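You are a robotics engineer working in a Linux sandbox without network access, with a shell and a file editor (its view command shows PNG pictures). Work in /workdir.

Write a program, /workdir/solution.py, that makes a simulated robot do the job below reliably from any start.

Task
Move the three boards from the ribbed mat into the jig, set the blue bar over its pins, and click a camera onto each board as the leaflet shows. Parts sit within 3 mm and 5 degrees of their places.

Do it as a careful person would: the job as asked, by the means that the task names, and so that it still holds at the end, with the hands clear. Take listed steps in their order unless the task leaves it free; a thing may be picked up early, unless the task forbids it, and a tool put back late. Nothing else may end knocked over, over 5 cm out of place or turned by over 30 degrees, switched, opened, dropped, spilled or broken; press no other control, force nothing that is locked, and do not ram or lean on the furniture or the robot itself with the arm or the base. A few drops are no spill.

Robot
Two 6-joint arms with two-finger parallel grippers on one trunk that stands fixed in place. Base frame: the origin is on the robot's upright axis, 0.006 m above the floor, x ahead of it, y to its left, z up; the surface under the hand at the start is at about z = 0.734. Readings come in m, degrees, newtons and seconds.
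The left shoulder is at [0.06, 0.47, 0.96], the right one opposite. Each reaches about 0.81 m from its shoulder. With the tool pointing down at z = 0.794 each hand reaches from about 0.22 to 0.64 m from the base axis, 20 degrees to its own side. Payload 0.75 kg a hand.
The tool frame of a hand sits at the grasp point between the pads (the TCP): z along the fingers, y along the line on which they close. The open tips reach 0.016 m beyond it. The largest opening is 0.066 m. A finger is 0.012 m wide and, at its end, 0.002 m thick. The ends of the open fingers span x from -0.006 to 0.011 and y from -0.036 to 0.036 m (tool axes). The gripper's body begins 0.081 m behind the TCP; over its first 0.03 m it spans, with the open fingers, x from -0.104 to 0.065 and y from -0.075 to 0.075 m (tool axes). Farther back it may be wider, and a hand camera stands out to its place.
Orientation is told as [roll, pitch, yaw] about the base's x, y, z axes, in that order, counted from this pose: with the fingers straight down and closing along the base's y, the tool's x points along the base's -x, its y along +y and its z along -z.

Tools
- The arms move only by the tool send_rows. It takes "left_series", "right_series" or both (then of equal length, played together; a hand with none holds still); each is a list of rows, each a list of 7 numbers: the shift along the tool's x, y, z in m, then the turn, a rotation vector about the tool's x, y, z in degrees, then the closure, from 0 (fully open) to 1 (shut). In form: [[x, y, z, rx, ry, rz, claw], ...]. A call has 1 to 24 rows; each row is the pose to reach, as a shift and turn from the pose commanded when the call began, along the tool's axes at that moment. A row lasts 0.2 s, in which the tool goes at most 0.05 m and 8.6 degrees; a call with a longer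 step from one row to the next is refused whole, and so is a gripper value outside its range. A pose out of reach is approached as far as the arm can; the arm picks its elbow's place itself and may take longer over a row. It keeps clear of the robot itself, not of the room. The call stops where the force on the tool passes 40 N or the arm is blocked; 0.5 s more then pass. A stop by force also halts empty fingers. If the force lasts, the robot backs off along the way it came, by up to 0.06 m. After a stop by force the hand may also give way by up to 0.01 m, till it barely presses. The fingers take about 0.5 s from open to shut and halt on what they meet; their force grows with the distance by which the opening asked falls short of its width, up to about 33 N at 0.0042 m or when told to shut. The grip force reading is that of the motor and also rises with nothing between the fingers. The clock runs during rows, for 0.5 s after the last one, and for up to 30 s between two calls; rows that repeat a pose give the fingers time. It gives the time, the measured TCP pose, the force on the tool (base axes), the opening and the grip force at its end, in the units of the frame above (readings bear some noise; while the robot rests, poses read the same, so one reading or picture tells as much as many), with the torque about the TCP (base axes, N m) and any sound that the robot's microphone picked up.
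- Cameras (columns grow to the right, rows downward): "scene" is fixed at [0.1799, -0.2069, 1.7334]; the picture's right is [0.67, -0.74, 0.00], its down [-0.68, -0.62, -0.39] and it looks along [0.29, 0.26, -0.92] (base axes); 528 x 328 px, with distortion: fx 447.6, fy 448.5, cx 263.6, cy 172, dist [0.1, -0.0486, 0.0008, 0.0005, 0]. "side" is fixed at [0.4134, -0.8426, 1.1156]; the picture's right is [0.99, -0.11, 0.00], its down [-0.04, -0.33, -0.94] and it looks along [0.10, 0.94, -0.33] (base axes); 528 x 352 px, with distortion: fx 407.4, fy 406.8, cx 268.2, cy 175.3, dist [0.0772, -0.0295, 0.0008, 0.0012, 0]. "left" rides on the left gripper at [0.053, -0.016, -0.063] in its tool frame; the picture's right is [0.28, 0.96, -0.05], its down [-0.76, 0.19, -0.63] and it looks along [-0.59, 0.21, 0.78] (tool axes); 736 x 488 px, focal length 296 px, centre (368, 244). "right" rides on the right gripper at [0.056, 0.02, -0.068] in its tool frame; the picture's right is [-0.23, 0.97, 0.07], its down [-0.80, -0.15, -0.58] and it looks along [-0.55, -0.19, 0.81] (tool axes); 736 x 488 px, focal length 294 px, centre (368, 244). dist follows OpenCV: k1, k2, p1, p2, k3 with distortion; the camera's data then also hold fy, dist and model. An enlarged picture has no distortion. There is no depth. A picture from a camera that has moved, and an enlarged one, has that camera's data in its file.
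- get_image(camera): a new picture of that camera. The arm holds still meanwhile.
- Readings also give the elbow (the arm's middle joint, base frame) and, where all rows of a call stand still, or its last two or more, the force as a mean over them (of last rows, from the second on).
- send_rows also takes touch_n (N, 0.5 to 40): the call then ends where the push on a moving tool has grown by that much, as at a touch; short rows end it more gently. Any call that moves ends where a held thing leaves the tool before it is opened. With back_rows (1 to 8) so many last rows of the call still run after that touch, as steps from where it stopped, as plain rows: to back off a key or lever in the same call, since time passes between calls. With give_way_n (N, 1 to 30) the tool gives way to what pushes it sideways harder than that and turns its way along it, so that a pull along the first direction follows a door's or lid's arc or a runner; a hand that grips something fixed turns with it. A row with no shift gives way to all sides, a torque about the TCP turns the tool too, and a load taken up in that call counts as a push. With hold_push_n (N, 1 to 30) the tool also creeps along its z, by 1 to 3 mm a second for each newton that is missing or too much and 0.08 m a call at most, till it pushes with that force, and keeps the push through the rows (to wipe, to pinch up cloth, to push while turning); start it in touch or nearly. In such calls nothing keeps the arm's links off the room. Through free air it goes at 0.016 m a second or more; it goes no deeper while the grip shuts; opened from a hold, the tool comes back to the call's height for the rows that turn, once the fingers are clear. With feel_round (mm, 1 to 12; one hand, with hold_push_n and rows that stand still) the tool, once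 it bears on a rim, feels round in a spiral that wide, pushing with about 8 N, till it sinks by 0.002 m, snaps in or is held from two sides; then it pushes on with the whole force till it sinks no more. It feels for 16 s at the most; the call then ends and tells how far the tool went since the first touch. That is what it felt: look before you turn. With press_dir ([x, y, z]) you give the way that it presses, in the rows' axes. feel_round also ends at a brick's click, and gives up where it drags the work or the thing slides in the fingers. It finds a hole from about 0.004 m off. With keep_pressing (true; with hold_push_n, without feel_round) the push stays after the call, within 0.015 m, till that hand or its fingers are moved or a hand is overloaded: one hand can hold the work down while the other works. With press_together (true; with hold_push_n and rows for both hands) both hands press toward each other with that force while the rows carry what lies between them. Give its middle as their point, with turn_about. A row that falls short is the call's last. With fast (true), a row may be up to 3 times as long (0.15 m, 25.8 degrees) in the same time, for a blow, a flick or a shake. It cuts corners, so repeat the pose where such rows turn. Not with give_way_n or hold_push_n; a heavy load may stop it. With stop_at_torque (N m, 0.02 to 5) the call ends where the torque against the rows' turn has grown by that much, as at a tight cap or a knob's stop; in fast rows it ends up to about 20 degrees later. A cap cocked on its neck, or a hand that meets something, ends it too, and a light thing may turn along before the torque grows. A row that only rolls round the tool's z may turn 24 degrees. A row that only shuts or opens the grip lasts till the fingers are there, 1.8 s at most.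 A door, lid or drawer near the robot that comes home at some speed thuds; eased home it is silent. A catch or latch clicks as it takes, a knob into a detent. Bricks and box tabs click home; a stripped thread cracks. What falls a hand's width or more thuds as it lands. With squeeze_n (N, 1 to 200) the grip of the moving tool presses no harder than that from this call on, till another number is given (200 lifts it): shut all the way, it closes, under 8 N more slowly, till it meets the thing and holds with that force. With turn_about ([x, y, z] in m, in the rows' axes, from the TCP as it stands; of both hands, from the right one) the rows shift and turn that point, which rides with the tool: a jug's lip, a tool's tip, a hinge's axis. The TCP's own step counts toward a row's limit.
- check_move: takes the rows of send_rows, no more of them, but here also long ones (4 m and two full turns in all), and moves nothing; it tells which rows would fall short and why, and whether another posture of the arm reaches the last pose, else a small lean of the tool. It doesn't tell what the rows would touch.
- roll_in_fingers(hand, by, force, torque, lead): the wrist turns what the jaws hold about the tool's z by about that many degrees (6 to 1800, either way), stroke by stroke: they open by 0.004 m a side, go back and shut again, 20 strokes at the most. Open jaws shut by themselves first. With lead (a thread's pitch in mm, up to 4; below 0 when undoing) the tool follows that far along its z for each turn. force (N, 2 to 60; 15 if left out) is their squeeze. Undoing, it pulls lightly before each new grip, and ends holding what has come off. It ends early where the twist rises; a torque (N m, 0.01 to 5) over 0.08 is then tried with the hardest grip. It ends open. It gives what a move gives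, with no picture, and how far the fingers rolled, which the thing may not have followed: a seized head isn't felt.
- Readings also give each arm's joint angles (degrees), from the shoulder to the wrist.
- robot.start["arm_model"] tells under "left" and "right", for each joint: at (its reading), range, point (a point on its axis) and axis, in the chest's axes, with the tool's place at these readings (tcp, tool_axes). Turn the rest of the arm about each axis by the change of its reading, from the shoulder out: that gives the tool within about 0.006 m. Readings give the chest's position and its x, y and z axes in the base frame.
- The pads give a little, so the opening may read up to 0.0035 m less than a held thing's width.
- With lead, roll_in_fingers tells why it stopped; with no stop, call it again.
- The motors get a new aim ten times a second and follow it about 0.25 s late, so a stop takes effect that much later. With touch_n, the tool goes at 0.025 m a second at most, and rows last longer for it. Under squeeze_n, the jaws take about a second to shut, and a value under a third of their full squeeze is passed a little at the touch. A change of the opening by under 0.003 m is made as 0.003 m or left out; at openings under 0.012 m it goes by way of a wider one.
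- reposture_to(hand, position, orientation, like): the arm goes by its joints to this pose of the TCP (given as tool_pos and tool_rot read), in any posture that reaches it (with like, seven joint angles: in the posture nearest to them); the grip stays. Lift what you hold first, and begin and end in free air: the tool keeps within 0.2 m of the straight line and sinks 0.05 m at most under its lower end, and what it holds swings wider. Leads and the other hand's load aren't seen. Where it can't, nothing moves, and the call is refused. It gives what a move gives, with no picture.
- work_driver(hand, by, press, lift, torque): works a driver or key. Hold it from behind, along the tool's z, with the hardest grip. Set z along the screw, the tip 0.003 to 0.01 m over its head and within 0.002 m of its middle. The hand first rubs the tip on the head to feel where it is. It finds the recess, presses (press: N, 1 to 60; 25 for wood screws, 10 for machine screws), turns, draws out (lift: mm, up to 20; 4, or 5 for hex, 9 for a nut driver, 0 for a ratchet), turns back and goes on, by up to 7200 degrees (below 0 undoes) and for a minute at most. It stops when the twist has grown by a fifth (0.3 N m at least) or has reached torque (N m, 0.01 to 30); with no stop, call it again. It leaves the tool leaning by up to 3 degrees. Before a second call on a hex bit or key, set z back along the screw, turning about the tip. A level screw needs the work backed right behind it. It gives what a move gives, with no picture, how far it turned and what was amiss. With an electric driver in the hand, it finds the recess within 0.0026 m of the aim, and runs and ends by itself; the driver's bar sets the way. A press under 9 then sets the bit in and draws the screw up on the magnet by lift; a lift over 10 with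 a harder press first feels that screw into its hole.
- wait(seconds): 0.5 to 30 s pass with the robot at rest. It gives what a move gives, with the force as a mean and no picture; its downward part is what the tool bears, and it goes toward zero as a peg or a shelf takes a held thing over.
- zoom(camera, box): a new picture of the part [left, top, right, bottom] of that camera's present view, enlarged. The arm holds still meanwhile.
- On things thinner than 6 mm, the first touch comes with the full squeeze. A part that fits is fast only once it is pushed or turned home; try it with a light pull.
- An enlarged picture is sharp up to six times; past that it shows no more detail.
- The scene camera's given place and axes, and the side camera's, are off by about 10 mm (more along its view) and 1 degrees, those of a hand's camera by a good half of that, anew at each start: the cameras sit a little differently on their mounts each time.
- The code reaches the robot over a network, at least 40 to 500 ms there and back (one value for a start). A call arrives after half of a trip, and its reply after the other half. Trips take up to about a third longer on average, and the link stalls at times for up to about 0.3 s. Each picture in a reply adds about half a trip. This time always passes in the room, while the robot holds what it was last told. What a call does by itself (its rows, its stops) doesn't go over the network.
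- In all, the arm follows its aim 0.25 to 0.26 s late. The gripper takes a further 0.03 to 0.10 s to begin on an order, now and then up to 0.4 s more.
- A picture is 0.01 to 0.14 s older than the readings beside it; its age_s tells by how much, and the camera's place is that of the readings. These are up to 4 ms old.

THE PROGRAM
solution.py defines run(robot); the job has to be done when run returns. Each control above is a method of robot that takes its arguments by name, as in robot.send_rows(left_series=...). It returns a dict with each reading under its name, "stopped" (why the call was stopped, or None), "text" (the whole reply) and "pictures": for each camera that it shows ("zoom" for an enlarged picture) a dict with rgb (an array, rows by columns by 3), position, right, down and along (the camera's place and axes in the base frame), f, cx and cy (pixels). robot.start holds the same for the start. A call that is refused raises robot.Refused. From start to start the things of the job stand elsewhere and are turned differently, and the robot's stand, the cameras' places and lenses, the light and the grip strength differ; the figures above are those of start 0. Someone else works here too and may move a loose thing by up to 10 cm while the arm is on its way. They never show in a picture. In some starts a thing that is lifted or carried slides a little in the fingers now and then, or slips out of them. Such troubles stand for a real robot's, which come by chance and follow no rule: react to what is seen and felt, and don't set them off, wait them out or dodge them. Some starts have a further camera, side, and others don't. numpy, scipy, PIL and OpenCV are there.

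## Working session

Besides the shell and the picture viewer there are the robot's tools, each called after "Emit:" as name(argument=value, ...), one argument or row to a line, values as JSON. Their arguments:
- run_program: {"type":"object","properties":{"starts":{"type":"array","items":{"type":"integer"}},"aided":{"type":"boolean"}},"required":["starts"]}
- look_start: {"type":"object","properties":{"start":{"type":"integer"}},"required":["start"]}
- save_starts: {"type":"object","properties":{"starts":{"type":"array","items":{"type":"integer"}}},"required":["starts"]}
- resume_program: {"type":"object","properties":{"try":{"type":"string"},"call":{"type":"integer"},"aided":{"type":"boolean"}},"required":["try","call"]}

Start 0 reads:
time: 0.0
left_tool_pos: [0.3239, 0.1434, 1.0113]
left_tool_rot: [1.0, 0.8, -0.1]
left_contact_force: [-0.8, -0.4, -0.7]
left_moment: [0.0, 0.0, 0.0]
left_width: 0.066
left_grasp_force: 0.1
left_joint angles: [51.1, 13.0, 0.0, 82.3, 0.0, 86.0, 50.9]
left_elbow: [0.139, 0.372, 1.2391]
right_tool_pos: [0.3526, -0.2242, 1.0018]
right_tool_rot: [-0.8, 0.9, 0.1]
right_contact_force: [1.0, -0.1, 0.3]
right_moment: [0.02, -0.01, 0.01]
right_width: 0.066
right_grasp_force: 0.0
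right_joint angles: [40.1, 6.0, 0.0, 93.7, 0.0, 81.5, 39.8]
right_elbow: [0.1289, -0.412, 1.2521]
chest position: [-0.0001, -0.0002, 0.9598]
chest axes: [[1.0, -0.0001, 0.0], [0.0001, 1.0, 0.0], [0.0, 0.0, 1.0]]
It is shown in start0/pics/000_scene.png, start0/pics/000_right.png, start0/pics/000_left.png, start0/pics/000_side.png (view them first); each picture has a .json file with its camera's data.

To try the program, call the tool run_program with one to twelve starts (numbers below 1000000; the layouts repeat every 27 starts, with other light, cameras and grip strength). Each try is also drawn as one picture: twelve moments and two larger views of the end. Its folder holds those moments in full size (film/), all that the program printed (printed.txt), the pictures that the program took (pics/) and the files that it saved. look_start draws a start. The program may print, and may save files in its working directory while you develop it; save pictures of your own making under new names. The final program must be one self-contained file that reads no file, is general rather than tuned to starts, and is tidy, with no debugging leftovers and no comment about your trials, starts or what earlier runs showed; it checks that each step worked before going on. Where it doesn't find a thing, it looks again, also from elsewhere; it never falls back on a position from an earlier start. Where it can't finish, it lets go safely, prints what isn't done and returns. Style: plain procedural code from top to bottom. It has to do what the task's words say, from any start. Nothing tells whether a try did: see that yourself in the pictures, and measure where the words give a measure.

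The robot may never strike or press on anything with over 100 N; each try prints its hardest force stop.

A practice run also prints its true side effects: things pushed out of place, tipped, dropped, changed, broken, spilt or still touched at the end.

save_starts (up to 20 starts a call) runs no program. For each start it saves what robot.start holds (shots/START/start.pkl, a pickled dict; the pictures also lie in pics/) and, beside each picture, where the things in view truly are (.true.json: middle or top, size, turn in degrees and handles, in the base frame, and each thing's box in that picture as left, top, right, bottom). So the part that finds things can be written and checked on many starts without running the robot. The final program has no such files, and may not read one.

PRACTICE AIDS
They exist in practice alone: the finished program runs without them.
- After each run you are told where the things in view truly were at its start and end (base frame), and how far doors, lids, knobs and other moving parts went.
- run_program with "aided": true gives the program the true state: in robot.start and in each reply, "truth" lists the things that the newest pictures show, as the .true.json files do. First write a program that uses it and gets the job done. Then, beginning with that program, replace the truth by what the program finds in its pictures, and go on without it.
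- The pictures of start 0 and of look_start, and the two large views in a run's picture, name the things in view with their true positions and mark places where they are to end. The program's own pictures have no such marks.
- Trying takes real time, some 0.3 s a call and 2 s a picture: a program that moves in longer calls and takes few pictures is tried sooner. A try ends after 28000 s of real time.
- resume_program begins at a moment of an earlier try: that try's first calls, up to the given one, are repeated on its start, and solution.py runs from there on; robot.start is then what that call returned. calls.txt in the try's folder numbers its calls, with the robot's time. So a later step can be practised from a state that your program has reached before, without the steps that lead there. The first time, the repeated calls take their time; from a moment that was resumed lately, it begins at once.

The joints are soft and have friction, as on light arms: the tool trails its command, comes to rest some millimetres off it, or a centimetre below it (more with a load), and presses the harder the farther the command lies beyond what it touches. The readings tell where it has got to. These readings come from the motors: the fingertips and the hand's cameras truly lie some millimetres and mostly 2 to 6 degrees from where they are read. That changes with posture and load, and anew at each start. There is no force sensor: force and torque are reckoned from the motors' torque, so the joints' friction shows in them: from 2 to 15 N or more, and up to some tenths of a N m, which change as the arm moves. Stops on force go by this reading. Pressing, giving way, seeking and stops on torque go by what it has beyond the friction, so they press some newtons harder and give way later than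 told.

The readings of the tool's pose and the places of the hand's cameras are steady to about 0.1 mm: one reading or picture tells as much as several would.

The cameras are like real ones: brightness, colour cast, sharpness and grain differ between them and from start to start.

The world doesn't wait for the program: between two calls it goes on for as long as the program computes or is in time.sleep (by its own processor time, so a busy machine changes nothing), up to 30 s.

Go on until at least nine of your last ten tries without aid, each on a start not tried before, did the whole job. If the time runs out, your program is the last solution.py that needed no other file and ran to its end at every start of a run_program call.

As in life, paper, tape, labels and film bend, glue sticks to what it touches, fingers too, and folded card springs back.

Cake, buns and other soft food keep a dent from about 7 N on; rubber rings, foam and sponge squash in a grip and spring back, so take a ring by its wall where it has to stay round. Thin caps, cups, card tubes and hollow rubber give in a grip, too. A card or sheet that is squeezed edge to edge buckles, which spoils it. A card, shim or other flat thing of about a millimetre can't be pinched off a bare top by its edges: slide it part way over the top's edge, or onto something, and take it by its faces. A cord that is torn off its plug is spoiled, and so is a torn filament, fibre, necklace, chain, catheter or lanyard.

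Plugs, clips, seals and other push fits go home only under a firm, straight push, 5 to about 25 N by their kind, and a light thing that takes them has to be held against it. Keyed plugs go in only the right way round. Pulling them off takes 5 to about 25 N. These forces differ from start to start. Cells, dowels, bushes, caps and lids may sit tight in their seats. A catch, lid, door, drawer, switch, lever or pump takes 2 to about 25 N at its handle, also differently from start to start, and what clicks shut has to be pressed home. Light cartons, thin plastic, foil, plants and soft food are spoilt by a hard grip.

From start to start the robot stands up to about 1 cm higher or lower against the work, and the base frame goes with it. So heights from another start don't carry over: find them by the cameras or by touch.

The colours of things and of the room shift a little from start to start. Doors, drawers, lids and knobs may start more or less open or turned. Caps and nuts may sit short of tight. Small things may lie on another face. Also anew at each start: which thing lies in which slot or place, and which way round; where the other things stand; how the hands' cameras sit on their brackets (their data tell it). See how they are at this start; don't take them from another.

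```bash
cd /workdir; ls -laR . | head -60; nproc; free -g; python3 -c "import cv2, numpy, scipy; print(cv2.__version__, numpy.__version__, scipy.__version__)"; pip list 2>/dev/null | head -80
```

```text
.:
total 16
drwxr-xr-x  4 agent agent 4096 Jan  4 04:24 .
drwxr-xr-x 22 root  root  4096 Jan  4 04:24 ..
drwxr-xr-x  2 agent agent 4096 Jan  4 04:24 pics
drwxr-xr-x  3 agent agent 4096 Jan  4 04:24 start0

./pics:
total 8
drwxr-xr-x 2 agent agent 4096 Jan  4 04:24 .
drwxr-xr-x 4 agent agent 4096 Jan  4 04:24 ..

./start0:
total 12
drwxr-xr-x 3 agent agent 4096 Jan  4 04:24 .
drwxr-xr-x 4 agent agent 4096 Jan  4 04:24 ..
drwxr-xr-x 2 agent agent 4096 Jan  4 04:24 pics

./start0/pics:
total 1556
drwxr-xr-x 2 agent agent   4096 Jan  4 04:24 .
drwxr-xr-x 3 agent agent   4096 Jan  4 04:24 ..
-rw-r--r-- 1 agent agent    198 Jan  1  1970 000_left.json
-rw-r--r-- 1 agent agent 496309 Jan  1  1970 000_left.png
-rw-r--r-- 1 agent agent    196 Jan  1  1970 000_right.json
-rw-r--r-- 1 agent agent 449851 Jan  1  1970 000_right.png
-rw-r--r-- 1 agent agent    270 Jan  1  1970 000_scene.json
-rw-r--r-- 1 agent agent 293746 Jan  1  1970 000_scene.png
-rw-r--r-- 1 agent agent    275 Jan  1  1970 000_side.json
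-rw-r--r-- 1 agent agent 320503 Jan  1  1970 000_side.png
2
               total        used        free      shared  buff/cache   available
Mem:               3           0           3           0           0           3
Swap:              0           0           0
4.12.0 2.3.5 1.16.1
```

View /workdir/start0/pics/000_scene.png

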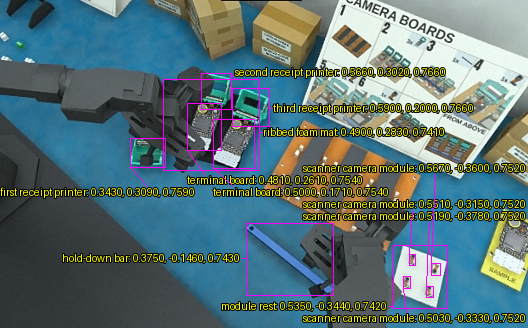

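View /workdir/start0/pics/000_right.png

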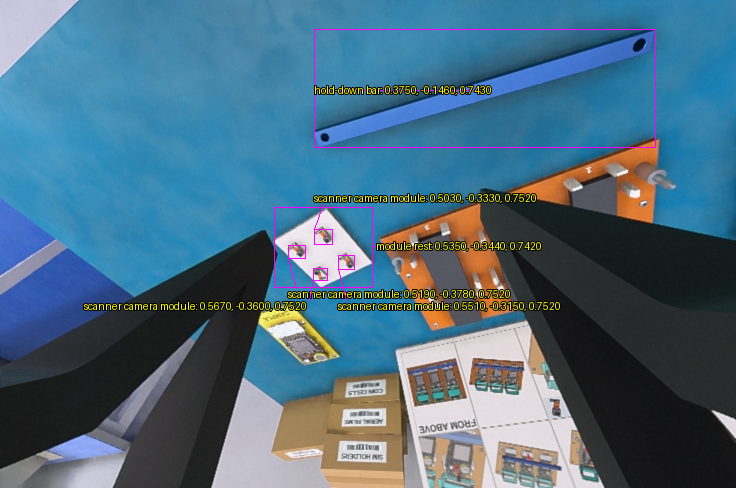

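View /workdir/start0/pics/000_left.png

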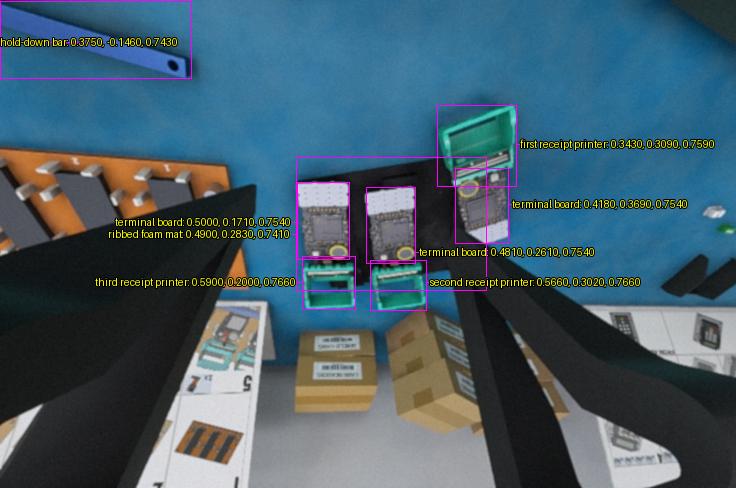

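View /workdir/start0/pics/000_side.png

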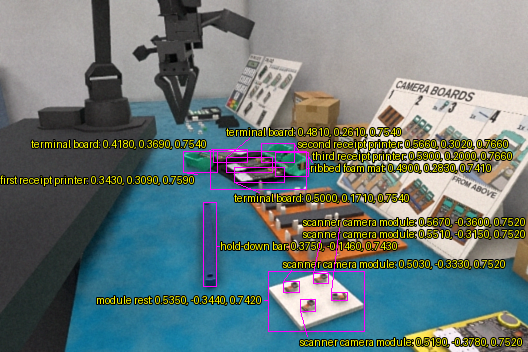

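Emit:
save_starts(
  starts=[0,1,2,3,4,5,6,7,8,9,10,11,12,13,14,15,16,17,18,19],
)

```text
shots/0: start.pkl, pics/000_scene.true.json, pics/000_right.true.json, pics/000_left.true.json, pics/000_side.true.json
shots/1: start.pkl, pics/000_scene.true.json, pics/000_right.true.json, pics/000_left.true.json, pics/000_side.true.json
shots/2: start.pkl, pics/000_scene.true.json, pics/000_right.true.json, pics/000_left.true.json, pics/000_side.true.json
shots/3: start.pkl, pics/000_scene.true.json, pics/000_right.true.json, pics/000_left.true.json, pics/000_side.true.json
shots/4: start.pkl, pics/000_scene.true.json, pics/000_right.true.json, pics/000_left.true.json, pics/000_side.true.json
shots/5: start.pkl, pics/000_scene.true.json, pics/000_right.true.json, pics/000_left.true.json, pics/000_side.true.json
shots/6: start.pkl, pics/000_scene.true.json, pics/000_right.true.json, pics/000_left.true.json, pics/000_side.true.json
shots/7: start.pkl, pics/000_scene.true.json, pics/000_right.true.json, pics/000_left.true.json, pics/000_side.true.json
shots/8: start.pkl, pics/000_scene.true.json, pics/000_right.true.json, pics/000_left.true.json, pics/000_side.true.json
shots/9: start.pkl, pics/000_scene.true.json, pics/000_right.true.json, pics/000_left.true.json, pics/000_side.true.json
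shots/10: start.pkl, pics/000_scene.true.json, pics/000_right.true.json, pics/000_left.true.json, pics/000_side.true.json
shots/11: start.pkl, pics/000_scene.true.json, pics/000_right.true.json, pics/000_left.true.json, pics/000_side.true.json
shots/12: start.pkl, pics/000_scene.true.json, pics/000_right.true.json, pics/000_left.true.json, pics/000_side.true.json
shots/13: start.pkl, pics/000_scene.true.json, pics/000_right.true.json, pics/000_left.true.json, pics/000_side.true.json
shots/14: start.pkl, pics/000_scene.true.json, pics/000_right.true.json, pics/000_left.true.json, pics/000_side.true.json
shots/15: start.pkl, pics/000_scene.true.json, pics/000_right.true.json, pics/000_left.true.json, pics/000_side.true.json
shots/16: start.pkl, pics/000_scene.true.json, pics/000_right.true.json, pics/000_left.true.json, pics/000_side.true.json
shots/17: start.pkl, pics/000_scene.true.json, pics/000_right.true.json, pics/000_left.true.json, pics/000_side.true.json
shots/18: start.pkl, pics/000_scene.true.json, pics/000_right.true.json, pics/000_left.true.json, pics/000_side.true.json
shots/19: start.pkl, pics/000_scene.true.json, pics/000_right.true.json, pics/000_left.true.json, pics/000_side.true.json
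```

```bash
cd /workdir; cat start0/pics/*.json; echo; ls -R shots | head -40; cat shots/0/pics/*scene.true.json 2>/dev/null; which gcc g++ cc; python3 -V; python3 -c "import matplotlib; print(matplotlib.__version__)"; python3 -c "import torch"; python3 -c "import sklearn"; python3 -c "import numba"
```

```text
{"position": [0.2719, 0.1263, 1.0748], "right": [-0.2748, 0.9589, 0.0706], "down": [0.7659, 0.1739, 0.6191], "along": [0.5814, 0.2242, -0.7822], "f": 296.0, "cx": 368.0, "cy": 244.0, "age_s": 0.043}{"position": [0.2985, -0.2042, 1.0715], "right": [0.2276, 0.9698, -0.0878], "down": [0.813, -0.1396, 0.5653], "along": [0.536, -0.2, -0.8202], "f": 293.9, "cx": 368.0, "cy": 244.0, "age_s": 0.031}{"position": [0.1799, -0.2069, 1.7334], "right": [0.6726, -0.74, 0.0], "down": [-0.6811, -0.6191, -0.391], "along": [0.2893, 0.263, -0.9204], "f": 447.6, "cx": 263.6, "cy": 172.0, "fy": 448.5, "dist": [0.1, -0.0486, 0.0008, 0.0005, 0], "model": "radial", "age_s": 0.101}{"position": [0.4134, -0.8426, 1.1156], "right": [0.9939, -0.1099, 0.0], "down": [-0.036, -0.3251, -0.945], "along": [0.1039, 0.9393, -0.3271], "f": 407.4, "cx": 268.2, "cy": 175.3, "fy": 406.8, "dist": [0.0772, -0.0295, 0.0008, 0.0012, 0], "model": "radial", "age_s": 0.092}
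shots:
0
1
10
11
12
13
14
15
16
17
18
19
2
3
4
5
6
7
8
9

shots/0:
pics
start.pkl

shots/0/pics:
000_left.json
000_left.png
000_left.true.json
000_right.json
000_right.png
000_right.true.json
000_scene.json
000_scene.png
000_scene.true.json
000_side.json
000_side.png
000_side.true.json

{"time_s": 0.0, "things": [{"name": "terminal board", "centre": [0.418, 0.369, 0.754], "size": [0.061, 0.122, 0.011], "yaw": 130.0, "tilt": 0, "foot_top_z": [0.748, 0.759]}, {"name": "terminal board", "centre": [0.481, 0.261, 0.754], "size": [0.061, 0.122, 0.011], "yaw": -63.0, "tilt": 0, "foot_top_z": [0.748, 0.759], "box": [187, 103, 221, 150]}, {"name": "terminal board", "centre": [0.5, 0.171, 0.754], "size": [0.061, 0.122, 0.011], "yaw": -72.0, "tilt": 0, "foot_top_z": [0.748, 0.76], "box": [213, 119, 254, 168]}, {"name": "hold-down bar", "centre": [0.375, -0.146, 0.743], "size": [0.304, 0.016, 0.017], "yaw": 93.0, "tilt": 0, "foot_top_z": [0.734, 0.751], "box": [246, 223, 333, 295]}, {"name": "scanner camera module", "centre": [0.503, -0.333, 0.752], "size": [0.012, 0.022, 0.005], "yaw": -68.0, "tilt": 0, "foot_top_z": [0.749, 0.754], "box": [403, 276, 410, 288]}, {"name": "scanner camera module", "centre": [0.519, -0.378, 0.752], "size": [0.012, 0.022, 0.005], "yaw": -57.0, "tilt": 0, "foot_top_z": [0.749, 0.754], "box": [426, 286, 433, 297]}, {"name": "scanner camera module", "centre": [0.551, -0.315, 0.752], "size": [0.012, 0.022, 0.005], "yaw": -69.0, "tilt": 0, "foot_top_z": [0.749, 0.754], "box": [409, 254, 415, 265]}, {"name": "scanner camera module", "centre": [0.567, -0.36, 0.752], "size": [0.012, 0.022, 0.005], "yaw": 95.0, "tilt": 0, "foot_top_z": [0.749, 0.754], "box": [431, 263, 440, 275]}, {"name": "first receipt printer", "centre": [0.343, 0.309, 0.759], "moves": "turns",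 "axis": [-0.64, 0.77, 0.0], "pivot": [0.37, 0.33, 0.754], "now": -12.9, "shut_open": [0.0, 40.0], "box": [130, 138, 165, 167]}, {"name": "module rest", "centre": [0.535, -0.344, 0.742], "size": [0.096, 0.104, 0.015], "yaw": -70.0, "tilt": 0, "foot_top_z": [0.734, 0.749], "box": [393, 245, 447, 308]}, {"name": "ribbed foam mat", "centre": [0.49, 0.283, 0.741], "size": [0.256, 0.204, 0.014], "yaw": -63.0, "tilt": 0, "foot_top_z": [0.734, 0.748], "box": [163, 79, 259, 170]}, {"name": "third receipt printer", "centre": [0.59, 0.2, 0.766], "moves": "turns", "axis": [0.31, -0.95, 0.0], "pivot": [0.559, 0.191, 0.754], "now": 0.0, "shut_open": [0.0, 40.0], "box": [232, 88, 269, 126]}, {"name": "second receipt printer", "centre": [0.566, 0.302, 0.766], "moves": "turns", "axis": [0.45, -0.89, 0.0], "pivot": [0.536, 0.289, 0.754], "now": 0.0, "shut_open": [0.0, 40.0], "box": [201, 73, 231, 109]}]}Python 3.13.15which: no gcc in (/usr/local/sbin:/usr/local/bin:/usr/sbin:/usr/bin:/sbin:/bin)
which: no g++ in (/usr/local/sbin:/usr/local/bin:/usr/sbin:/usr/bin:/sbin:/bin)
which: no cc in (/usr/local/sbin:/usr/local/bin:/usr/sbin:/usr/bin:/sbin:/bin)
Traceback (most recent call last):
  File "<string>", line 1, in <module>
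    import matplotlib; print(matplotlib.__version__)
    ^^^^^^^^^^^^^^^^^
ModuleNotFoundError: No module named 'matplotlib'
Traceback (most recent call last):
  File "<string>", line 1, in <module>
    import torch
ModuleNotFoundError: No module named 'torch'
Traceback (most recent call last):
  File "<string>", line 1, in <module>
    import sklearn
ModuleNotFoundError: No module named 'sklearn'
Traceback (most recent call last):
  File "<string>", line 1, in <module>
    import numba
ModuleNotFoundError: No module named 'numba'
```

Emit:
save_starts(
  starts=[20,21,22,23,24,25,26],
)

```text
shots/20: start.pkl, pics/000_scene.true.json, pics/000_right.true.json, pics/000_left.true.json, pics/000_side.true.json
shots/21: start.pkl, pics/000_scene.true.json, pics/000_right.true.json, pics/000_left.true.json, pics/000_side.true.json
shots/22: start.pkl, pics/000_scene.true.json, pics/000_right.true.json, pics/000_left.true.json, pics/000_side.true.json
shots/23: start.pkl, pics/000_scene.true.json, pics/000_right.true.json, pics/000_left.true.json, pics/000_side.true.json
shots/24: start.pkl, pics/000_scene.true.json, pics/000_right.true.json, pics/000_left.true.json, pics/000_side.true.json
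shots/25: start.pkl, pics/000_scene.true.json, pics/000_right.true.json, pics/000_left.true.json, pics/000_side.true.json
shots/26: start.pkl, pics/000_scene.true.json, pics/000_right.true.json, pics/000_left.true.json, pics/000_side.true.json
```

```bash
cd /workdir; python3 -c "
import pickle,numpy as np
s=pickle.load(open('shots/0/start.pkl','rb'))
for k,v in s.items():
    if k=='pictures':
        for c,p in v.items(): print(c,{a:(b.shape if hasattr(b,'shape') else b) for a,b in p.items()})
    else: print(k,repr(v))
"
python3 - <<'E'
import json,glob
for i in range(0,3):
    seen={}
    for f in glob.glob(f'/workdir/shots/{i}/pics/*.true.json'):
        for t in json.load(open(f))['things']:
            t.pop('box',None); seen[json.dumps(t)]=1
    print(i)
    for k in sorted(seen): print('  ',k)
E
```

```text
stopped None
text 'time: 0.0\nleft_tool_pos: [0.3239, 0.1434, 1.0113]\nleft_tool_rot: [1.0, 0.8, -0.1]\nleft_contact_force: [-0.8, -0.4, -0.7]\nleft_moment: [0.0, 0.0, 0.0]\nleft_width: 0.066\nleft_grasp_force: 0.1\nleft_joint angles: [51.1, 13.0, 0.0, 82.3, 0.0, 86.0, 50.9]\nleft_elbow: [0.139, 0.372, 1.2391]\nright_tool_pos: [0.3526, -0.2242, 1.0018]\nright_tool_rot: [-0.8, 0.9, 0.1]\nright_contact_force: [1.0, -0.1, 0.3]\nright_moment: [0.02, -0.01, 0.01]\nright_width: 0.066\nright_grasp_force: 0.0\nright_joint angles: [40.1, 6.0, 0.0, 93.7, 0.0, 81.5, 39.8]\nright_elbow: [0.1289, -0.412, 1.2521]\nchest position: [-0.0001, -0.0002, 0.9598]\nchest axes: [[1.0, -0.0001, 0.0], [0.0001, 1.0, 0.0], [0.0, 0.0, 1.0]]'
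time 0.0
left_tool_pos [0.3239, 0.1434, 1.0113]
left_tool_rot [1.0, 0.8, -0.1]
left_contact_force [-0.8, -0.4, -0.7]
left_moment [0.0, 0.0, 0.0]
left_width 0.066
left_grasp_force 0.1
left_joint angles [51.1, 13.0, 0.0, 82.3, 0.0, 86.0, 50.9]
left_elbow [0.139, 0.372, 1.2391]
right_tool_pos [0.3526, -0.2242, 1.0018]
right_tool_rot [-0.8, 0.9, 0.1]
right_contact_force [1.0, -0.1, 0.3]
right_moment [0.02, -0.01, 0.01]
right_width 0.066
right_grasp_force 0.0
right_joint angles [40.1, 6.0, 0.0, 93.7, 0.0, 81.5, 39.8]
right_elbow [0.1289, -0.412, 1.2521]
chest position [-0.0001, -0.0002, 0.9598]
chest axes [[1.0, -0.0001, 0.0], [0.0001, 1.0, 0.0], [0.0, 0.0, 1.0]]
scene {'position': (3,), 'right': (3,), 'down': (3,), 'along': (3,), 'f': 447.6, 'cx': 263.6, 'cy': 172.0, 'fy': 448.5, 'dist': (5,), 'model': 'radial', 'age_s': 0.101, 'rgb': (328, 528, 3)}
right {'position': (3,), 'right': (3,), 'down': (3,), 'along': (3,), 'f': 293.9, 'cx': 368.0, 'cy': 244.0, 'age_s': 0.031, 'rgb': (488, 736, 3)}
left {'position': (3,), 'right': (3,), 'down': (3,), 'along': (3,), 'f': 296.0, 'cx': 368.0, 'cy': 244.0, 'age_s': 0.043, 'rgb': (488, 736, 3)}
side {'position': (3,), 'right': (3,), 'down': (3,), 'along': (3,), 'f': 407.4, 'cx': 268.2, 'cy': 175.3, 'fy': 406.8, 'dist': (5,), 'model': 'radial', 'age_s': 0.092, 'rgb': (352, 528, 3)}
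arm_model {'left': {'at': [51.06, 13.05, 0.0, 82.27, 0.01, 86.01, 50.86], 'range': [[-175.0, 175.0], [-104.0, 70.0], [0.0, 0.0], [2.0, 178.0], [-175.0, 175.0], [-105.0, 126.0], [-175.0, 175.0]], 'point': [[0.06, 0.47, -0.0481], [0.06, 0.47, 0.0], [0.06, 0.47, 0.0], [0.139, 0.3722, 0.2788], [0.2642, 0.2173, 0.2603], [0.3268, 0.1399, 0.251], [0.3252, 0.1417, 0.1463]], 'axis': [[0.0, 0.0, -1.0], [0.7778, 0.6285, 0.0], [0.0, 0.0, 0.0], [0.7778, 0.6285, 0.0], [-0.6258, 0.7745, 0.0926], [0.7778, 0.6285, -0.0002], [0.0146, -0.0178, 0.9997]], 'slides': [False, False, False, False, False, False, False], 'tcp': [0.3239, 0.1434, 0.0514], 'tool_axes': [[-0.9999, 0.0025, 0.0138], [0.0027, 0.9998, 0.0177], [-0.0138, 0.0178, -0.9997]]}, 'right': {'at': [40.05, 6.0, 0.0, 93.72, 0.02, 81.49, 39.85], 'range': [[-175.0, 175.0], [-104.0, 70.0], [0.0, 0.0], [2.0, 178.0], [-175.0, 175.0], [-105.0, 126.0], [-175.0, 175.0]], 'point': [[0.06, -0.47, -0.048], [0.06, -0.47, 0.0], [0.06, -0.47, 0.0], [0.1293, -0.4117, 0.2921], [0.2802, -0.2849, 0.2584], [0.3557, -0.2214, 0.2415], [0.354, -0.2228, 0.1368]], 'axis': [[0.0, 0.0, 1.0], [-0.6435, 0.7655, 0.0], [0.0, 0.0, 0.0], [-0.6435, 0.7655, 0.0], [0.7545, 0.6343, -0.1688], [-0.6434, 0.7655, 0.0004], [-0.0164, -0.0133, -0.9998]], 'slides': [False, False, False, False, False, False, False], 'tcp': [0.3525, -0.2241, 0.0418], 'tool_axes': [[-0.9999, -0.0026, 0.0157], [-0.0028, 0.9999, -0.0133], [-0.0156, -0.0133, -0.9998]]}}
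0
   {"name": "first receipt printer", "centre": [0.343, 0.309, 0.759], "moves": "turns", "axis": [-0.64, 0.77, 0.0], "pivot": [0.37, 0.33, 0.754], "now": -12.9, "shut_open": [0.0, 40.0]}
   {"name": "hold-down bar", "centre": [0.375, -0.146, 0.743], "size": [0.304, 0.016, 0.017], "yaw": 93.0, "tilt": 0, "foot_top_z": [0.734, 0.751]}
   {"name": "module rest", "centre": [0.535, -0.344, 0.742], "size": [0.096, 0.104, 0.015], "yaw": -70.0, "tilt": 0, "foot_top_z": [0.734, 0.749]}
   {"name": "ribbed foam mat", "centre": [0.49, 0.283, 0.741], "size": [0.256, 0.204, 0.014], "yaw": -63.0, "tilt": 0, "foot_top_z": [0.734, 0.748]}
   {"name": "scanner camera module", "centre": [0.503, -0.333, 0.752], "size": [0.012, 0.022, 0.005], "yaw": -68.0, "tilt": 0, "foot_top_z": [0.749, 0.754]}
   {"name": "scanner camera module", "centre": [0.519, -0.378, 0.752], "size": [0.012, 0.022, 0.005], "yaw": -57.0, "tilt": 0, "foot_top_z": [0.749, 0.754]}
   {"name": "scanner camera module", "centre": [0.551, -0.315, 0.752], "size": [0.012, 0.022, 0.005], "yaw": -69.0, "tilt": 0, "foot_top_z": [0.749, 0.754]}
   {"name": "scanner camera module", "centre": [0.567, -0.36, 0.752], "size": [0.012, 0.022, 0.005], "yaw": 95.0, "tilt": 0, "foot_top_z": [0.749, 0.754]}
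   {"name": "second receipt printer", "centre": [0.566, 0.302, 0.766], "moves": "turns", "axis": [0.45, -0.89, 0.0], "pivot": [0.536, 0.289, 0.754], "now": 0.0, "shut_open": [0.0, 40.0]}
   {"name": "terminal board", "centre": [0.418, 0.369, 0.754], "size": [0.061, 0.122, 0.011], "yaw": 130.0, "tilt": 0, "foot_top_z": [0.748, 0.759]}
   {"name": "terminal board", "centre": [0.481, 0.261, 0.754], "size": [0.061, 0.122, 0.011], "yaw": -63.0, "tilt": 0, "foot_top_z": [0.748, 0.759]}
   {"name": "terminal board", "centre": [0.5, 0.171, 0.754], "size": [0.061, 0.122, 0.011], "yaw": -72.0, "tilt": 0, "foot_top_z": [0.748, 0.76]}
   {"name": "third receipt printer", "centre": [0.59, 0.2, 0.766], "moves": "turns", "axis": [0.31, -0.95, 0.0], "pivot": [0.559, 0.191, 0.754], "now": 0.0, "shut_open": [0.0, 40.0]}
1
   {"name": "first receipt printer", "centre": [0.503, 0.358, 0.781], "moves": "turns", "axis": [0.22, -0.98, 0.0], "pivot": [0.472, 0.352, 0.769], "now": -0.0, "shut_open": [0.0, 40.0]}
   {"name": "hold-down bar", "centre": [0.378, -0.149, 0.757], "size": [0.304, 0.016, 0.017], "yaw": -116.0, "tilt": 0, "foot_top_z": [0.749, 0.766]}
   {"name": "ribbed foam mat", "centre": [0.46, 0.254, 0.756], "size": [0.256, 0.204, 0.014], "yaw": -79.0, "tilt": 0, "foot_top_z": [0.749, 0.763]}
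   {"name": "scanner camera module", "centre": [0.562, -0.287, 0.766], "size": [0.012, 0.022, 0.005], "yaw": 123.0, "tilt": 0, "foot_top_z": [0.764, 0.769]}
   {"name": "scanner camera module", "centre": [0.595, -0.331, 0.766], "size": [0.012, 0.022, 0.005], "yaw": -43.0, "tilt": 0, "foot_top_z": [0.764, 0.769]}
   {"name": "scanner camera module", "centre": [0.611, -0.255, 0.766], "size": [0.012, 0.022, 0.005], "yaw": -57.0, "tilt": 0, "foot_top_z": [0.764, 0.769]}
   {"name": "scanner camera module", "centre": [0.636, -0.299, 0.766], "size": [0.012, 0.022, 0.005], "yaw": -58.0, "tilt": 0, "foot_top_z": [0.764, 0.769]}
   {"name": "second receipt printer", "centre": [0.321, 0.228, 0.773], "moves": "turns", "axis": [-0.09, 1.0, 0.0], "pivot": [0.355, 0.23, 0.769], "now": -12.9, "shut_open": [0.0, 40.0]}
   {"name": "terminal board", "centre": [0.411, 0.338, 0.768], "size": [0.061, 0.122, 0.011], "yaw": -77.0, "tilt": 0, "foot_top_z": [0.763, 0.774]}
   {"name": "terminal board", "centre": [0.417, 0.236, 0.768], "size": [0.061, 0.122, 0.011], "yaw": 95.0, "tilt": 0, "foot_top_z": [0.763, 0.774]}
   {"name": "terminal board", "centre": [0.432, 0.141, 0.768], "size": [0.061, 0.122, 0.011], "yaw": -83.0, "tilt": 0, "foot_top_z": [0.763, 0.774]}
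   {"name": "third receipt printer", "centre": [0.526, 0.152, 0.781], "moves": "turns", "axis": [0.12, -0.99, 0.0], "pivot": [0.493, 0.149, 0.769], "now": 0.0, "shut_open": [0.0, 40.0]}
2
   {"name": "first receipt printer", "centre": [0.658, 0.263, 0.77], "moves": "turns", "axis": [0.02, -1.0, 0.0], "pivot": [0.625, 0.264, 0.758], "now": 0.0, "shut_open": [0.0, 40.0]}
   {"name": "hold-down bar", "centre": [0.368, 0.008, 0.747], "size": [0.304, 0.016, 0.017], "yaw": 93.0, "tilt": 0, "foot_top_z": [0.738, 0.755]}
   {"name": "module rest", "centre": [0.399, -0.373, 0.746], "size": [0.096, 0.104, 0.015], "yaw": -88.0, "tilt": 0, "foot_top_z": [0.738, 0.753]}
   {"name": "ribbed foam mat", "centre": [0.575, 0.158, 0.745], "size": [0.256, 0.204, 0.014], "yaw": -107.0, "tilt": 0, "foot_top_z": [0.738, 0.752]}
   {"name": "scanner camera module", "centre": [0.372, -0.349, 0.756], "size": [0.012, 0.022, 0.005], "yaw": 103.0, "tilt": 0, "foot_top_z": [0.753, 0.758]}
   {"name": "scanner camera module", "centre": [0.376, -0.397, 0.756], "size": [0.012, 0.022, 0.005], "yaw": 76.0, "tilt": 0, "foot_top_z": [0.753, 0.758]}
   {"name": "scanner camera module", "centre": [0.424, -0.35, 0.756], "size": [0.012, 0.022, 0.005], "yaw": -87.0, "tilt": 0, "foot_top_z": [0.753, 0.758]}
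   {"name": "scanner camera module", "centre": [0.425, -0.398, 0.756], "size": [0.012, 0.022, 0.005], "yaw": -89.0, "tilt": 0, "foot_top_z": [0.753, 0.758]}
   {"name": "second receipt printer", "centre": [0.468, 0.196, 0.763], "moves": "turns", "axis": [0.38, 0.93, 0.0], "pivot": [0.499, 0.182, 0.758], "now": -12.9, "shut_open": [0.0, 40.0]}
   {"name": "terminal board", "centre": [0.534, 0.057, 0.758], "size": [0.061, 0.122, 0.011], "yaw": 75.0, "tilt": 0, "foot_top_z": [0.752, 0.763]}
   {"name": "terminal board", "centre": [0.557, 0.159, 0.758], "size": [0.061, 0.122, 0.011], "yaw": 68.0, "tilt": 0, "foot_top_z": [0.752, 0.763]}
   {"name": "terminal board", "centre": [0.563, 0.262, 0.758], "size": [0.061, 0.122, 0.011], "yaw": -89.0, "tilt": 0, "foot_top_z": [0.752, 0.764]}
   {"name": "third receipt printer", "centre": [0.441, 0.083, 0.763], "moves": "turns", "axis": [0.26, 0.96, 0.0], "pivot": [0.474, 0.073, 0.758], "now": -12.8, "shut_open": [0.0, 40.0]}
```

```bash
cd /workdir; mkdir -p v; python3 - <<'E'
from PIL import Image
import numpy as np
for part,rng in enumerate([range(0,9),range(9,18),range(18,27)]):
    W=Image.new('RGB',(528*3,328*3))
    for j,i in enumerate(rng):
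        W.paste(Image.open(f'shots/{i}/pics/000_scene.png'),((j%3)*528,(j//3)*328))
    W.save(f'v/scenes{part}.png')
E
cat > solution.py <<'E'
import numpy as np
from PIL import Image
def run(robot):
    def z(cam, box, name):
        r = robot.zoom(camera=cam, box=box)
        p = r['pictures']['zoom']
        print(name, {k:(v.shape if k=='rgb' else v) for k,v in p.items()}, r['time'])
        print(r['text'])
    z('scene',[300,0,528,170],'leaf')
    z('scene',[320,10,420,90],'leaf1')
    z('scene',[400,20,510,110],'leaf2')
    z('scene',[300,70,400,140],'leaf3')
    z('scene',[380,90,490,170],'leaf4')
    z('scene',[260,110,420,260],'jig')
    z('scene',[385,240,455,315],'mods')
    z('scene',[470,210,528,300],'sample')
    z('scene',[180,70,280,180],'boards')
    z('side',[330,70,528,260],'leaf side')
    z('left',[290,170,430,320],'boards')
    z('right',[270,200,380,290],'mods')
    z('right',[255,305,345,370],'sample')
E
```

```text
(no output)
```

Emit:
run_program(
  starts=[0],
  aided=true,
)

```text
start 0: the program crashed; ended at 0 s after 1 calls; force stops 0; side effects: none; picture: runs/003_start0/film.png
truly, at the start (base frame, m): terminal board middle [0.418, 0.369, 0.754], turned 130.0 degrees; terminal board middle [0.481, 0.261, 0.754], turned -63.0 degrees; terminal board middle [0.5, 0.171, 0.754], turned -72.0 degrees; hold-down bar middle [0.375, -0.146, 0.743], turned 93.0 degrees; scanner camera module middle [0.503, -0.333, 0.752], turned -68.0 degrees; scanner camera module middle [0.519, -0.378, 0.752], turned -57.0 degrees; scanner camera module middle [0.551, -0.315, 0.752], turned -69.0 degrees; scanner camera module middle [0.567, -0.36, 0.752], turned 95.0 degrees; first receipt printer middle [0.343, 0.309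, 0.759], turned to -12.9 degrees (shut 0.0, open 40.0); module rest middle [0.535, -0.344, 0.742], turned -70.0 degrees; ribbed foam mat middle [0.49, 0.283, 0.741], turned -63.0 degrees; third receipt printer middle [0.59, 0.2, 0.766], turned to 0.0 degrees (shut 0.0, open 40.0); second receipt printer middle [0.566, 0.302, 0.766], turned to 0.0 degrees (shut 0.0, open 40.0)
truly, at the end (base frame, m): terminal board middle [0.418, 0.369, 0.754], turned 130.0 degrees; terminal board middle [0.481, 0.261, 0.754], turned -63.0 degrees; terminal board middle [0.5, 0.171, 0.754], turned -72.0 degrees; hold-down bar middle [0.375, -0.146, 0.743], turned 93.0 degrees; scanner camera module middle [0.503, -0.333, 0.752], turned -68.0 degrees; scanner camera module middle [0.519, -0.378, 0.752], turned -57.0 degrees; scanner camera module middle [0.551, -0.315, 0.752], turned -69.0 degrees; scanner camera module middle [0.567, -0.36, 0.752], turned 95.0 degrees; first receipt printer middle [0.343, 0.309, 0.759], turned to -12.9 degrees (shut 0.0, open 40.0); module rest middle [0.535, -0.344, 0.742], turned -70.0 degrees; ribbed foam mat middle [0.49, 0.283, 0.741], turned -63.0 degrees; third receipt printer middle [0.59, 0.2, 0.766], turned to 0.0 degrees (shut 0.0, open 40.0); second receipt printer middle [0.566, 0.302, 0.766], turned to 0.0 degrees (shut 0.0, open 40.0)
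truly, parts that move: first receipt printer turns from 0 (shut) to 40 (open) degrees: -12.9 at the start, -12.9 to -12.9 on the way, -12.9 at the end; third receipt printer turns from 0 (shut) to 40 (open) degrees: 0 at the start, 0 to 0 on the way, 0 at the end; second receipt printer turns from 0 (shut) to 40 (open) degrees: 0 at the start, 0 to 0 on the way, 0 at the end
Traceback (most recent call last):
  File "solution.py", line 9, in run
    z('scene',[300,0,528,170],'leaf')
    ~^^^^^^^^^^^^^^^^^^^^^^^^^^^^^^^^
  File "solution.py", line 7, in z
    print(name, {k:(v.shape if k=='rgb' else v) for k,v in p.items()}, r['time'])
                                                                       ~^^^^^^^^
KeyError: 'time'
```

View /workdir/v/scenes0.png

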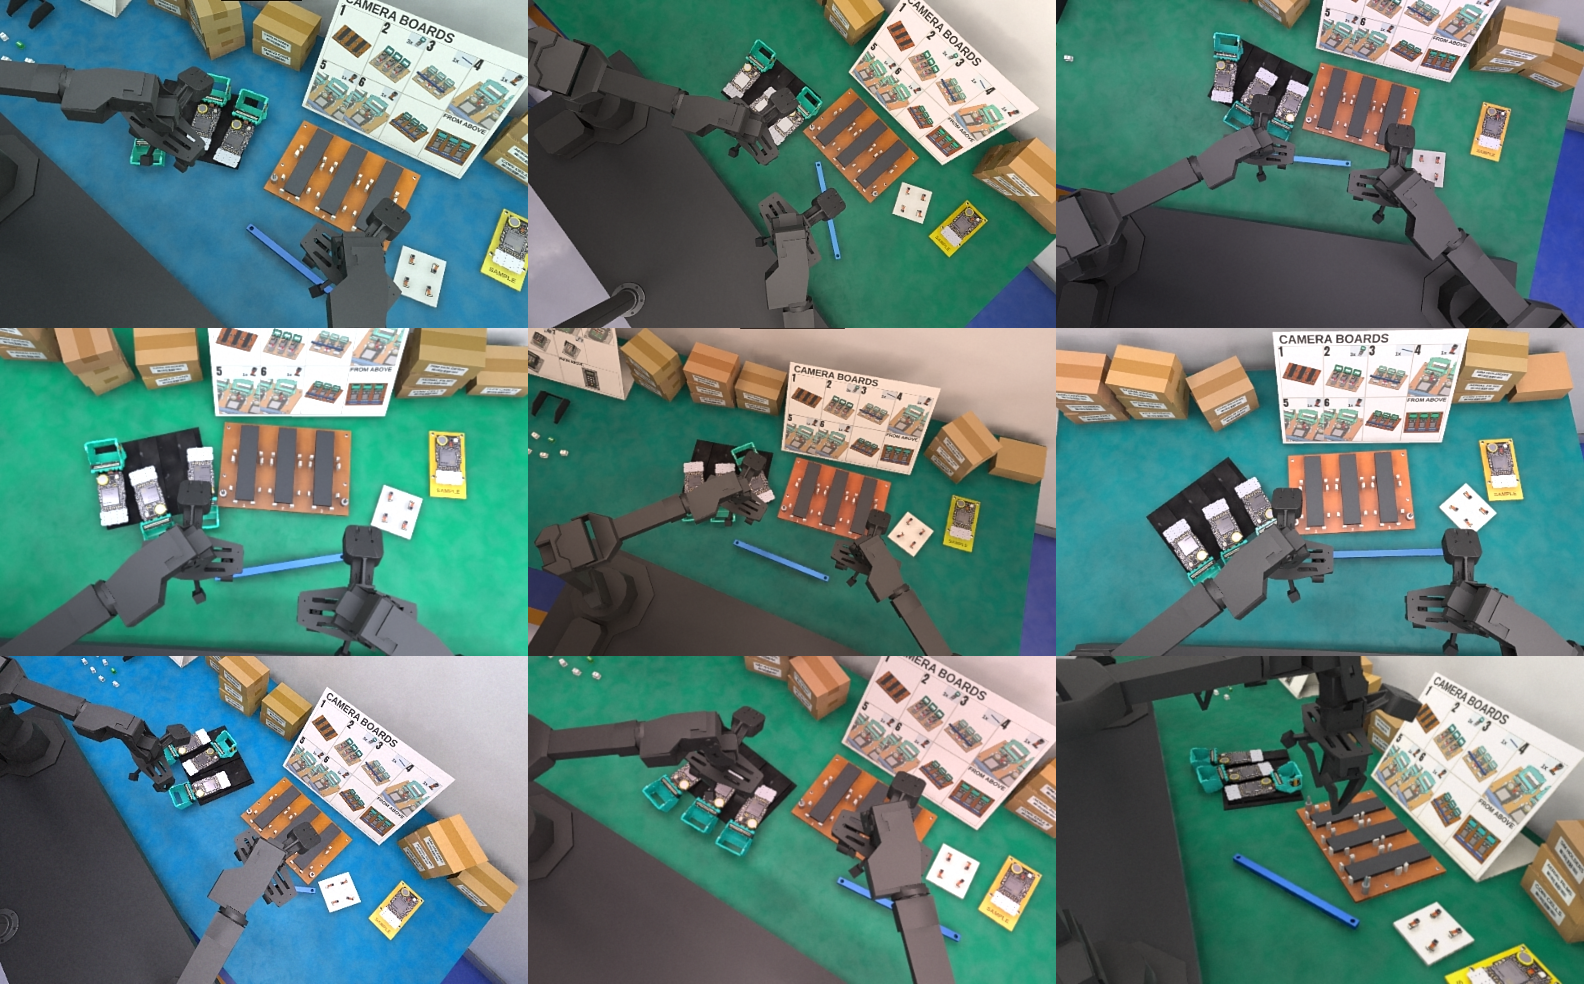

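Emit:
run_program(
  starts=[0],
  aided=true,
)

```text
start 0: the program ran to its end; ended at 5 s after 13 calls; force stops 0; side effects: none; picture: runs/004_start0/film.png
truly, at the start (base frame, m): terminal board middle [0.418, 0.369, 0.754], turned 130.0 degrees; terminal board middle [0.481, 0.261, 0.754], turned -63.0 degrees; terminal board middle [0.5, 0.171, 0.754], turned -72.0 degrees; hold-down bar middle [0.375, -0.146, 0.743], turned 93.0 degrees; scanner camera module middle [0.503, -0.333, 0.752], turned -68.0 degrees; scanner camera module middle [0.519, -0.378, 0.752], turned -57.0 degrees; scanner camera module middle [0.551, -0.315, 0.752], turned -69.0 degrees; scanner camera module middle [0.567, -0.36, 0.752], turned 95.0 degrees; first receipt printer middle [0.343, 0.309, 0.759], turned to -12.9 degrees (shut 0.0, open 40.0); module rest middle [0.535, -0.344, 0.742], turned -70.0 degrees; ribbed foam mat middle [0.49, 0.283, 0.741], turned -63.0 degrees; third receipt printer middle [0.59, 0.2, 0.766], turned to 0.0 degrees (shut 0.0, open 40.0); second receipt printer middle [0.566, 0.302, 0.766], turned to 0.0 degrees (shut 0.0, open 40.0)
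truly, at the end (base frame, m): terminal board middle [0.418, 0.369, 0.754], turned 130.0 degrees; terminal board middle [0.481, 0.261, 0.754], turned -63.0 degrees; terminal board middle [0.5, 0.171, 0.754], turned -72.0 degrees; hold-down bar middle [0.375, -0.146, 0.743], turned 93.0 degrees; scanner camera module middle [0.503, -0.333, 0.752], turned -68.0 degrees; scanner camera module middle [0.519, -0.378, 0.752], turned -57.0 degrees; scanner camera module middle [0.551, -0.315, 0.752], turned -69.0 degrees; scanner camera module middle [0.567, -0.36, 0.752], turned 95.0 degrees; first receipt printer middle [0.343, 0.309, 0.759], turned to -12.9 degrees (shut 0.0, open 40.0); module rest middle [0.535, -0.344, 0.742], turned -70.0 degrees; ribbed foam mat middle [0.49, 0.283, 0.741], turned -63.0 degrees; third receipt printer middle [0.59, 0.2, 0.766], turned to 0.0 degrees (shut 0.0, open 40.0); second receipt printer middle [0.566, 0.302, 0.766], turned to 0.0 degrees (shut 0.0, open 40.0)
truly, parts that move: first receipt printer turns from 0 (shut) to 40 (open) degrees: -12.9 at the start, -12.9 to -12.9 on the way, -12.9 at the end; third receipt printer turns from 0 (shut) to 40 (open) degrees: 0 at the start, 0 to 0 on the way, 0 at the end; second receipt printer turns from 0 (shut) to 40 (open) degrees: 0 at the start, 0 to 0 on the way, 0 at the end
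and cy of its own', 'truth', 'pictures']
4.45 times; it has an f, cx and cy of its own
sample {'position': array([ 0.1799, -0.2069,  1.7334]), 'right': array([ 0.6726, -0.74  ,  0.    ]), 'down': array([-0.6811, -0.6191, -0.391 ]), 'along': array([ 0.2893,  0.263 , -0.9204]), 'f': 1674.4, 'cx': -491.2, 'cy': -137.4, 'age_s': 0.123, 'rgb': (328, 528, 3)} ['stopped', 'text', '3.74 times; it has an f, cx and cy of its own', 'truth', 'pictures']
3.74 times; it has an f, cx and cy of its own
boards {'position': array([ 0.1799, -0.2069,  1.7334]), 'right': array([ 0.6726, -0.74  ,  0.    ]), 'down': array([-0.6811, -0.6191, -0.391 ]), 'along': array([ 0.2893,  0.263 , -0.9204]), 'f': 1344.8, 'cx': 364.4, 'cy': 304.3, 'age_s': 0.063, 'rgb': (328, 528, 3)} ['stopped', 'text', '3.00 times; it has an f, cx and cy of its own', 'truth', 'pictures']
3.00 times; it has an f, cx and cy of its own
leaf side {'position': array([ 0.4134, -0.8426,  1.1156]), 'right': array([ 0.9939, -0.1099,  0.    ]), 'down': array([-0.036 , -0.3251, -0.945 ]), 'along': array([ 0.1039,  0.9393, -0.3271]), 'f': 763.0, 'cx': 37.6, 'cy': 196.2, 'age_s': 0.074, 'rgb': (354, 528, 3)} ['stopped', 'text', '1.87 times; it has an f, cx and cy of its own', 'truth', 'pictures']
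1.87 times; it has an f, cx and cy of its own
boards {'position': array([0.272 , 0.1263, 1.0748]), 'right': array([-0.2749,  0.9589,  0.0701]), 'down': array([0.7656, 0.1742, 0.6194]), 'along': array([ 0.5817,  0.2239, -0.782 ]), 'f': 963.1, 'cx': 394.0, 'cy': 240.7, 'age_s': 0.018, 'rgb': (488, 736, 3)} ['stopped', 'text', '3.25 times; it has an f, cx and cy of its own', 'truth', 'pictures']
3.25 times; it has an f, cx and cy of its own
mods {'position': array([ 0.2984, -0.2043,  1.0716]), 'right': array([ 0.2274,  0.9697, -0.0893]), 'down': array([ 0.8138, -0.1388,  0.5643]), 'along': array([ 0.5349, -0.201 , -0.8207]), 'f': 1593.8, 'cx': 601.2, 'cy': 238.6, 'age_s': 0.043, 'rgb': (488, 736, 3)} ['stopped', 'text', '5.42 times; it has an f, cx and cy of its own', 'truth', 'pictures']
5.42 times; it has an f, cx and cy of its own
sample {'position': array([ 0.2984, -0.2043,  1.0716]), 'right': array([ 0.2274,  0.9697, -0.0893]), 'down': array([ 0.8138, -0.1388,  0.5643]), 'along': array([ 0.5349, -0.201 , -0.8207]), 'f': 2206.8, 'cx': 878.5, 'cy': -458.0, 'age_s': 0.027, 'rgb': (488, 736, 3)} ['stopped', 'text', '7.51 times; it has an f, cx and cy of its own', 'truth', 'pictures']
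7.51 times; it has an f, cx and cy of its own
```

```bash
cd /workdir; ls -R runs/004_start0 | head -70; cat runs/004_start0/calls.txt; python3 - <<'E'
from PIL import Image
import glob
fs=sorted(glob.glob('/workdir/runs/004_start0/pics/*.png'))
print(fs)
E
```

```text
runs/004_start0:
calls.txt
film
film.png
pics
printed.txt
solution.py

runs/004_start0/film:
00_0s.png
01_0s.png
02_0s.png
03_0s.png
04_0s.png
05_0s.png
06_5s.png
07_5s.png
08_5s.png
09_5s.png
10_5s.png
11_5s.png

runs/004_start0/pics:
000_left.json
000_left.png
000_right.json
000_right.png
000_scene.json
000_scene.png
000_side.json
000_side.png
001_zoom.json
001_zoom.png
002_zoom.json
002_zoom.png
003_zoom.json
003_zoom.png
004_zoom.json
004_zoom.png
005_zoom.json
005_zoom.png
006_zoom.json
006_zoom.png
007_zoom.json
007_zoom.png
008_zoom.json
008_zoom.png
009_zoom.json
009_zoom.png
010_zoom.json
010_zoom.png
011_zoom.json
011_zoom.png
012_zoom.json
012_zoom.png
013_zoom.json
013_zoom.png
1 0.2 s zoom
2 0.5 s zoom
3 0.9 s zoom
4 1.2 s zoom
5 1.6 s zoom
6 1.9 s zoom
7 2.3 s zoom
8 2.6 s zoom
9 3.0 s zoom
10 3.4 s zoom
11 3.7 s zoom
12 4.1 s zoom
13 4.5 s zoom
['/workdir/runs/004_start0/pics/000_left.png', '/workdir/runs/004_start0/pics/000_right.png', '/workdir/runs/004_start0/pics/000_scene.png', '/workdir/runs/004_start0/pics/000_side.png', '/workdir/runs/004_start0/pics/001_zoom.png', '/workdir/runs/004_start0/pics/002_zoom.png', '/workdir/runs/004_start0/pics/003_zoom.png', '/workdir/runs/004_start0/pics/004_zoom.png', '/workdir/runs/004_start0/pics/005_zoom.png', '/workdir/runs/004_start0/pics/006_zoom.png', '/workdir/runs/004_start0/pics/007_zoom.png', '/workdir/runs/004_start0/pics/008_zoom.png', '/workdir/runs/004_start0/pics/009_zoom.png', '/workdir/runs/004_start0/pics/010_zoom.png', '/workdir/runs/004_start0/pics/011_zoom.png',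 '/workdir/runs/004_start0/pics/012_zoom.png', '/workdir/runs/004_start0/pics/013_zoom.png']
```

```bash
cd /workdir; cat > mont.py <<'E'
import sys
from PIL import Image, ImageDraw
def mont(out, files, cols=2, scale=1.0, label=True):
    ims=[Image.open(f).convert('RGB') for f in files]
    if scale!=1: ims=[i.resize((int(i.width*scale),int(i.height*scale)),Image.LANCZOS) for i in ims]
    w=max(i.width for i in ims); h=max(i.height for i in ims)
    rows=(len(ims)+cols-1)//cols
    W=Image.new('RGB',(w*cols,h*rows))
    d=ImageDraw.Draw(W)
    for j,i in enumerate(ims):
        W.paste(i,((j%cols)*w,(j//cols)*h))
        if label: d.text(((j%cols)*w+3,(j//cols)*h+3),files[j].split('/')[-1],fill=(255,255,0))
    W.save(out)
if __name__=='__main__':
    mont(sys.argv[1], sys.argv[4:], int(sys.argv[2]), float(sys.argv[3]))
E
P=runs/004_start0/pics; python3 mont.py v/a.png 2 1.5 $P/00{2,3,4,5}_zoom.png; python3 mont.py v/b.png 2 1.5 $P/00{6,7,8,9}_zoom.png;  python3 mont.py v/c.png 2 1 $P/01{0,1,2,3}_zoom.png
```

```text
(no output)
```

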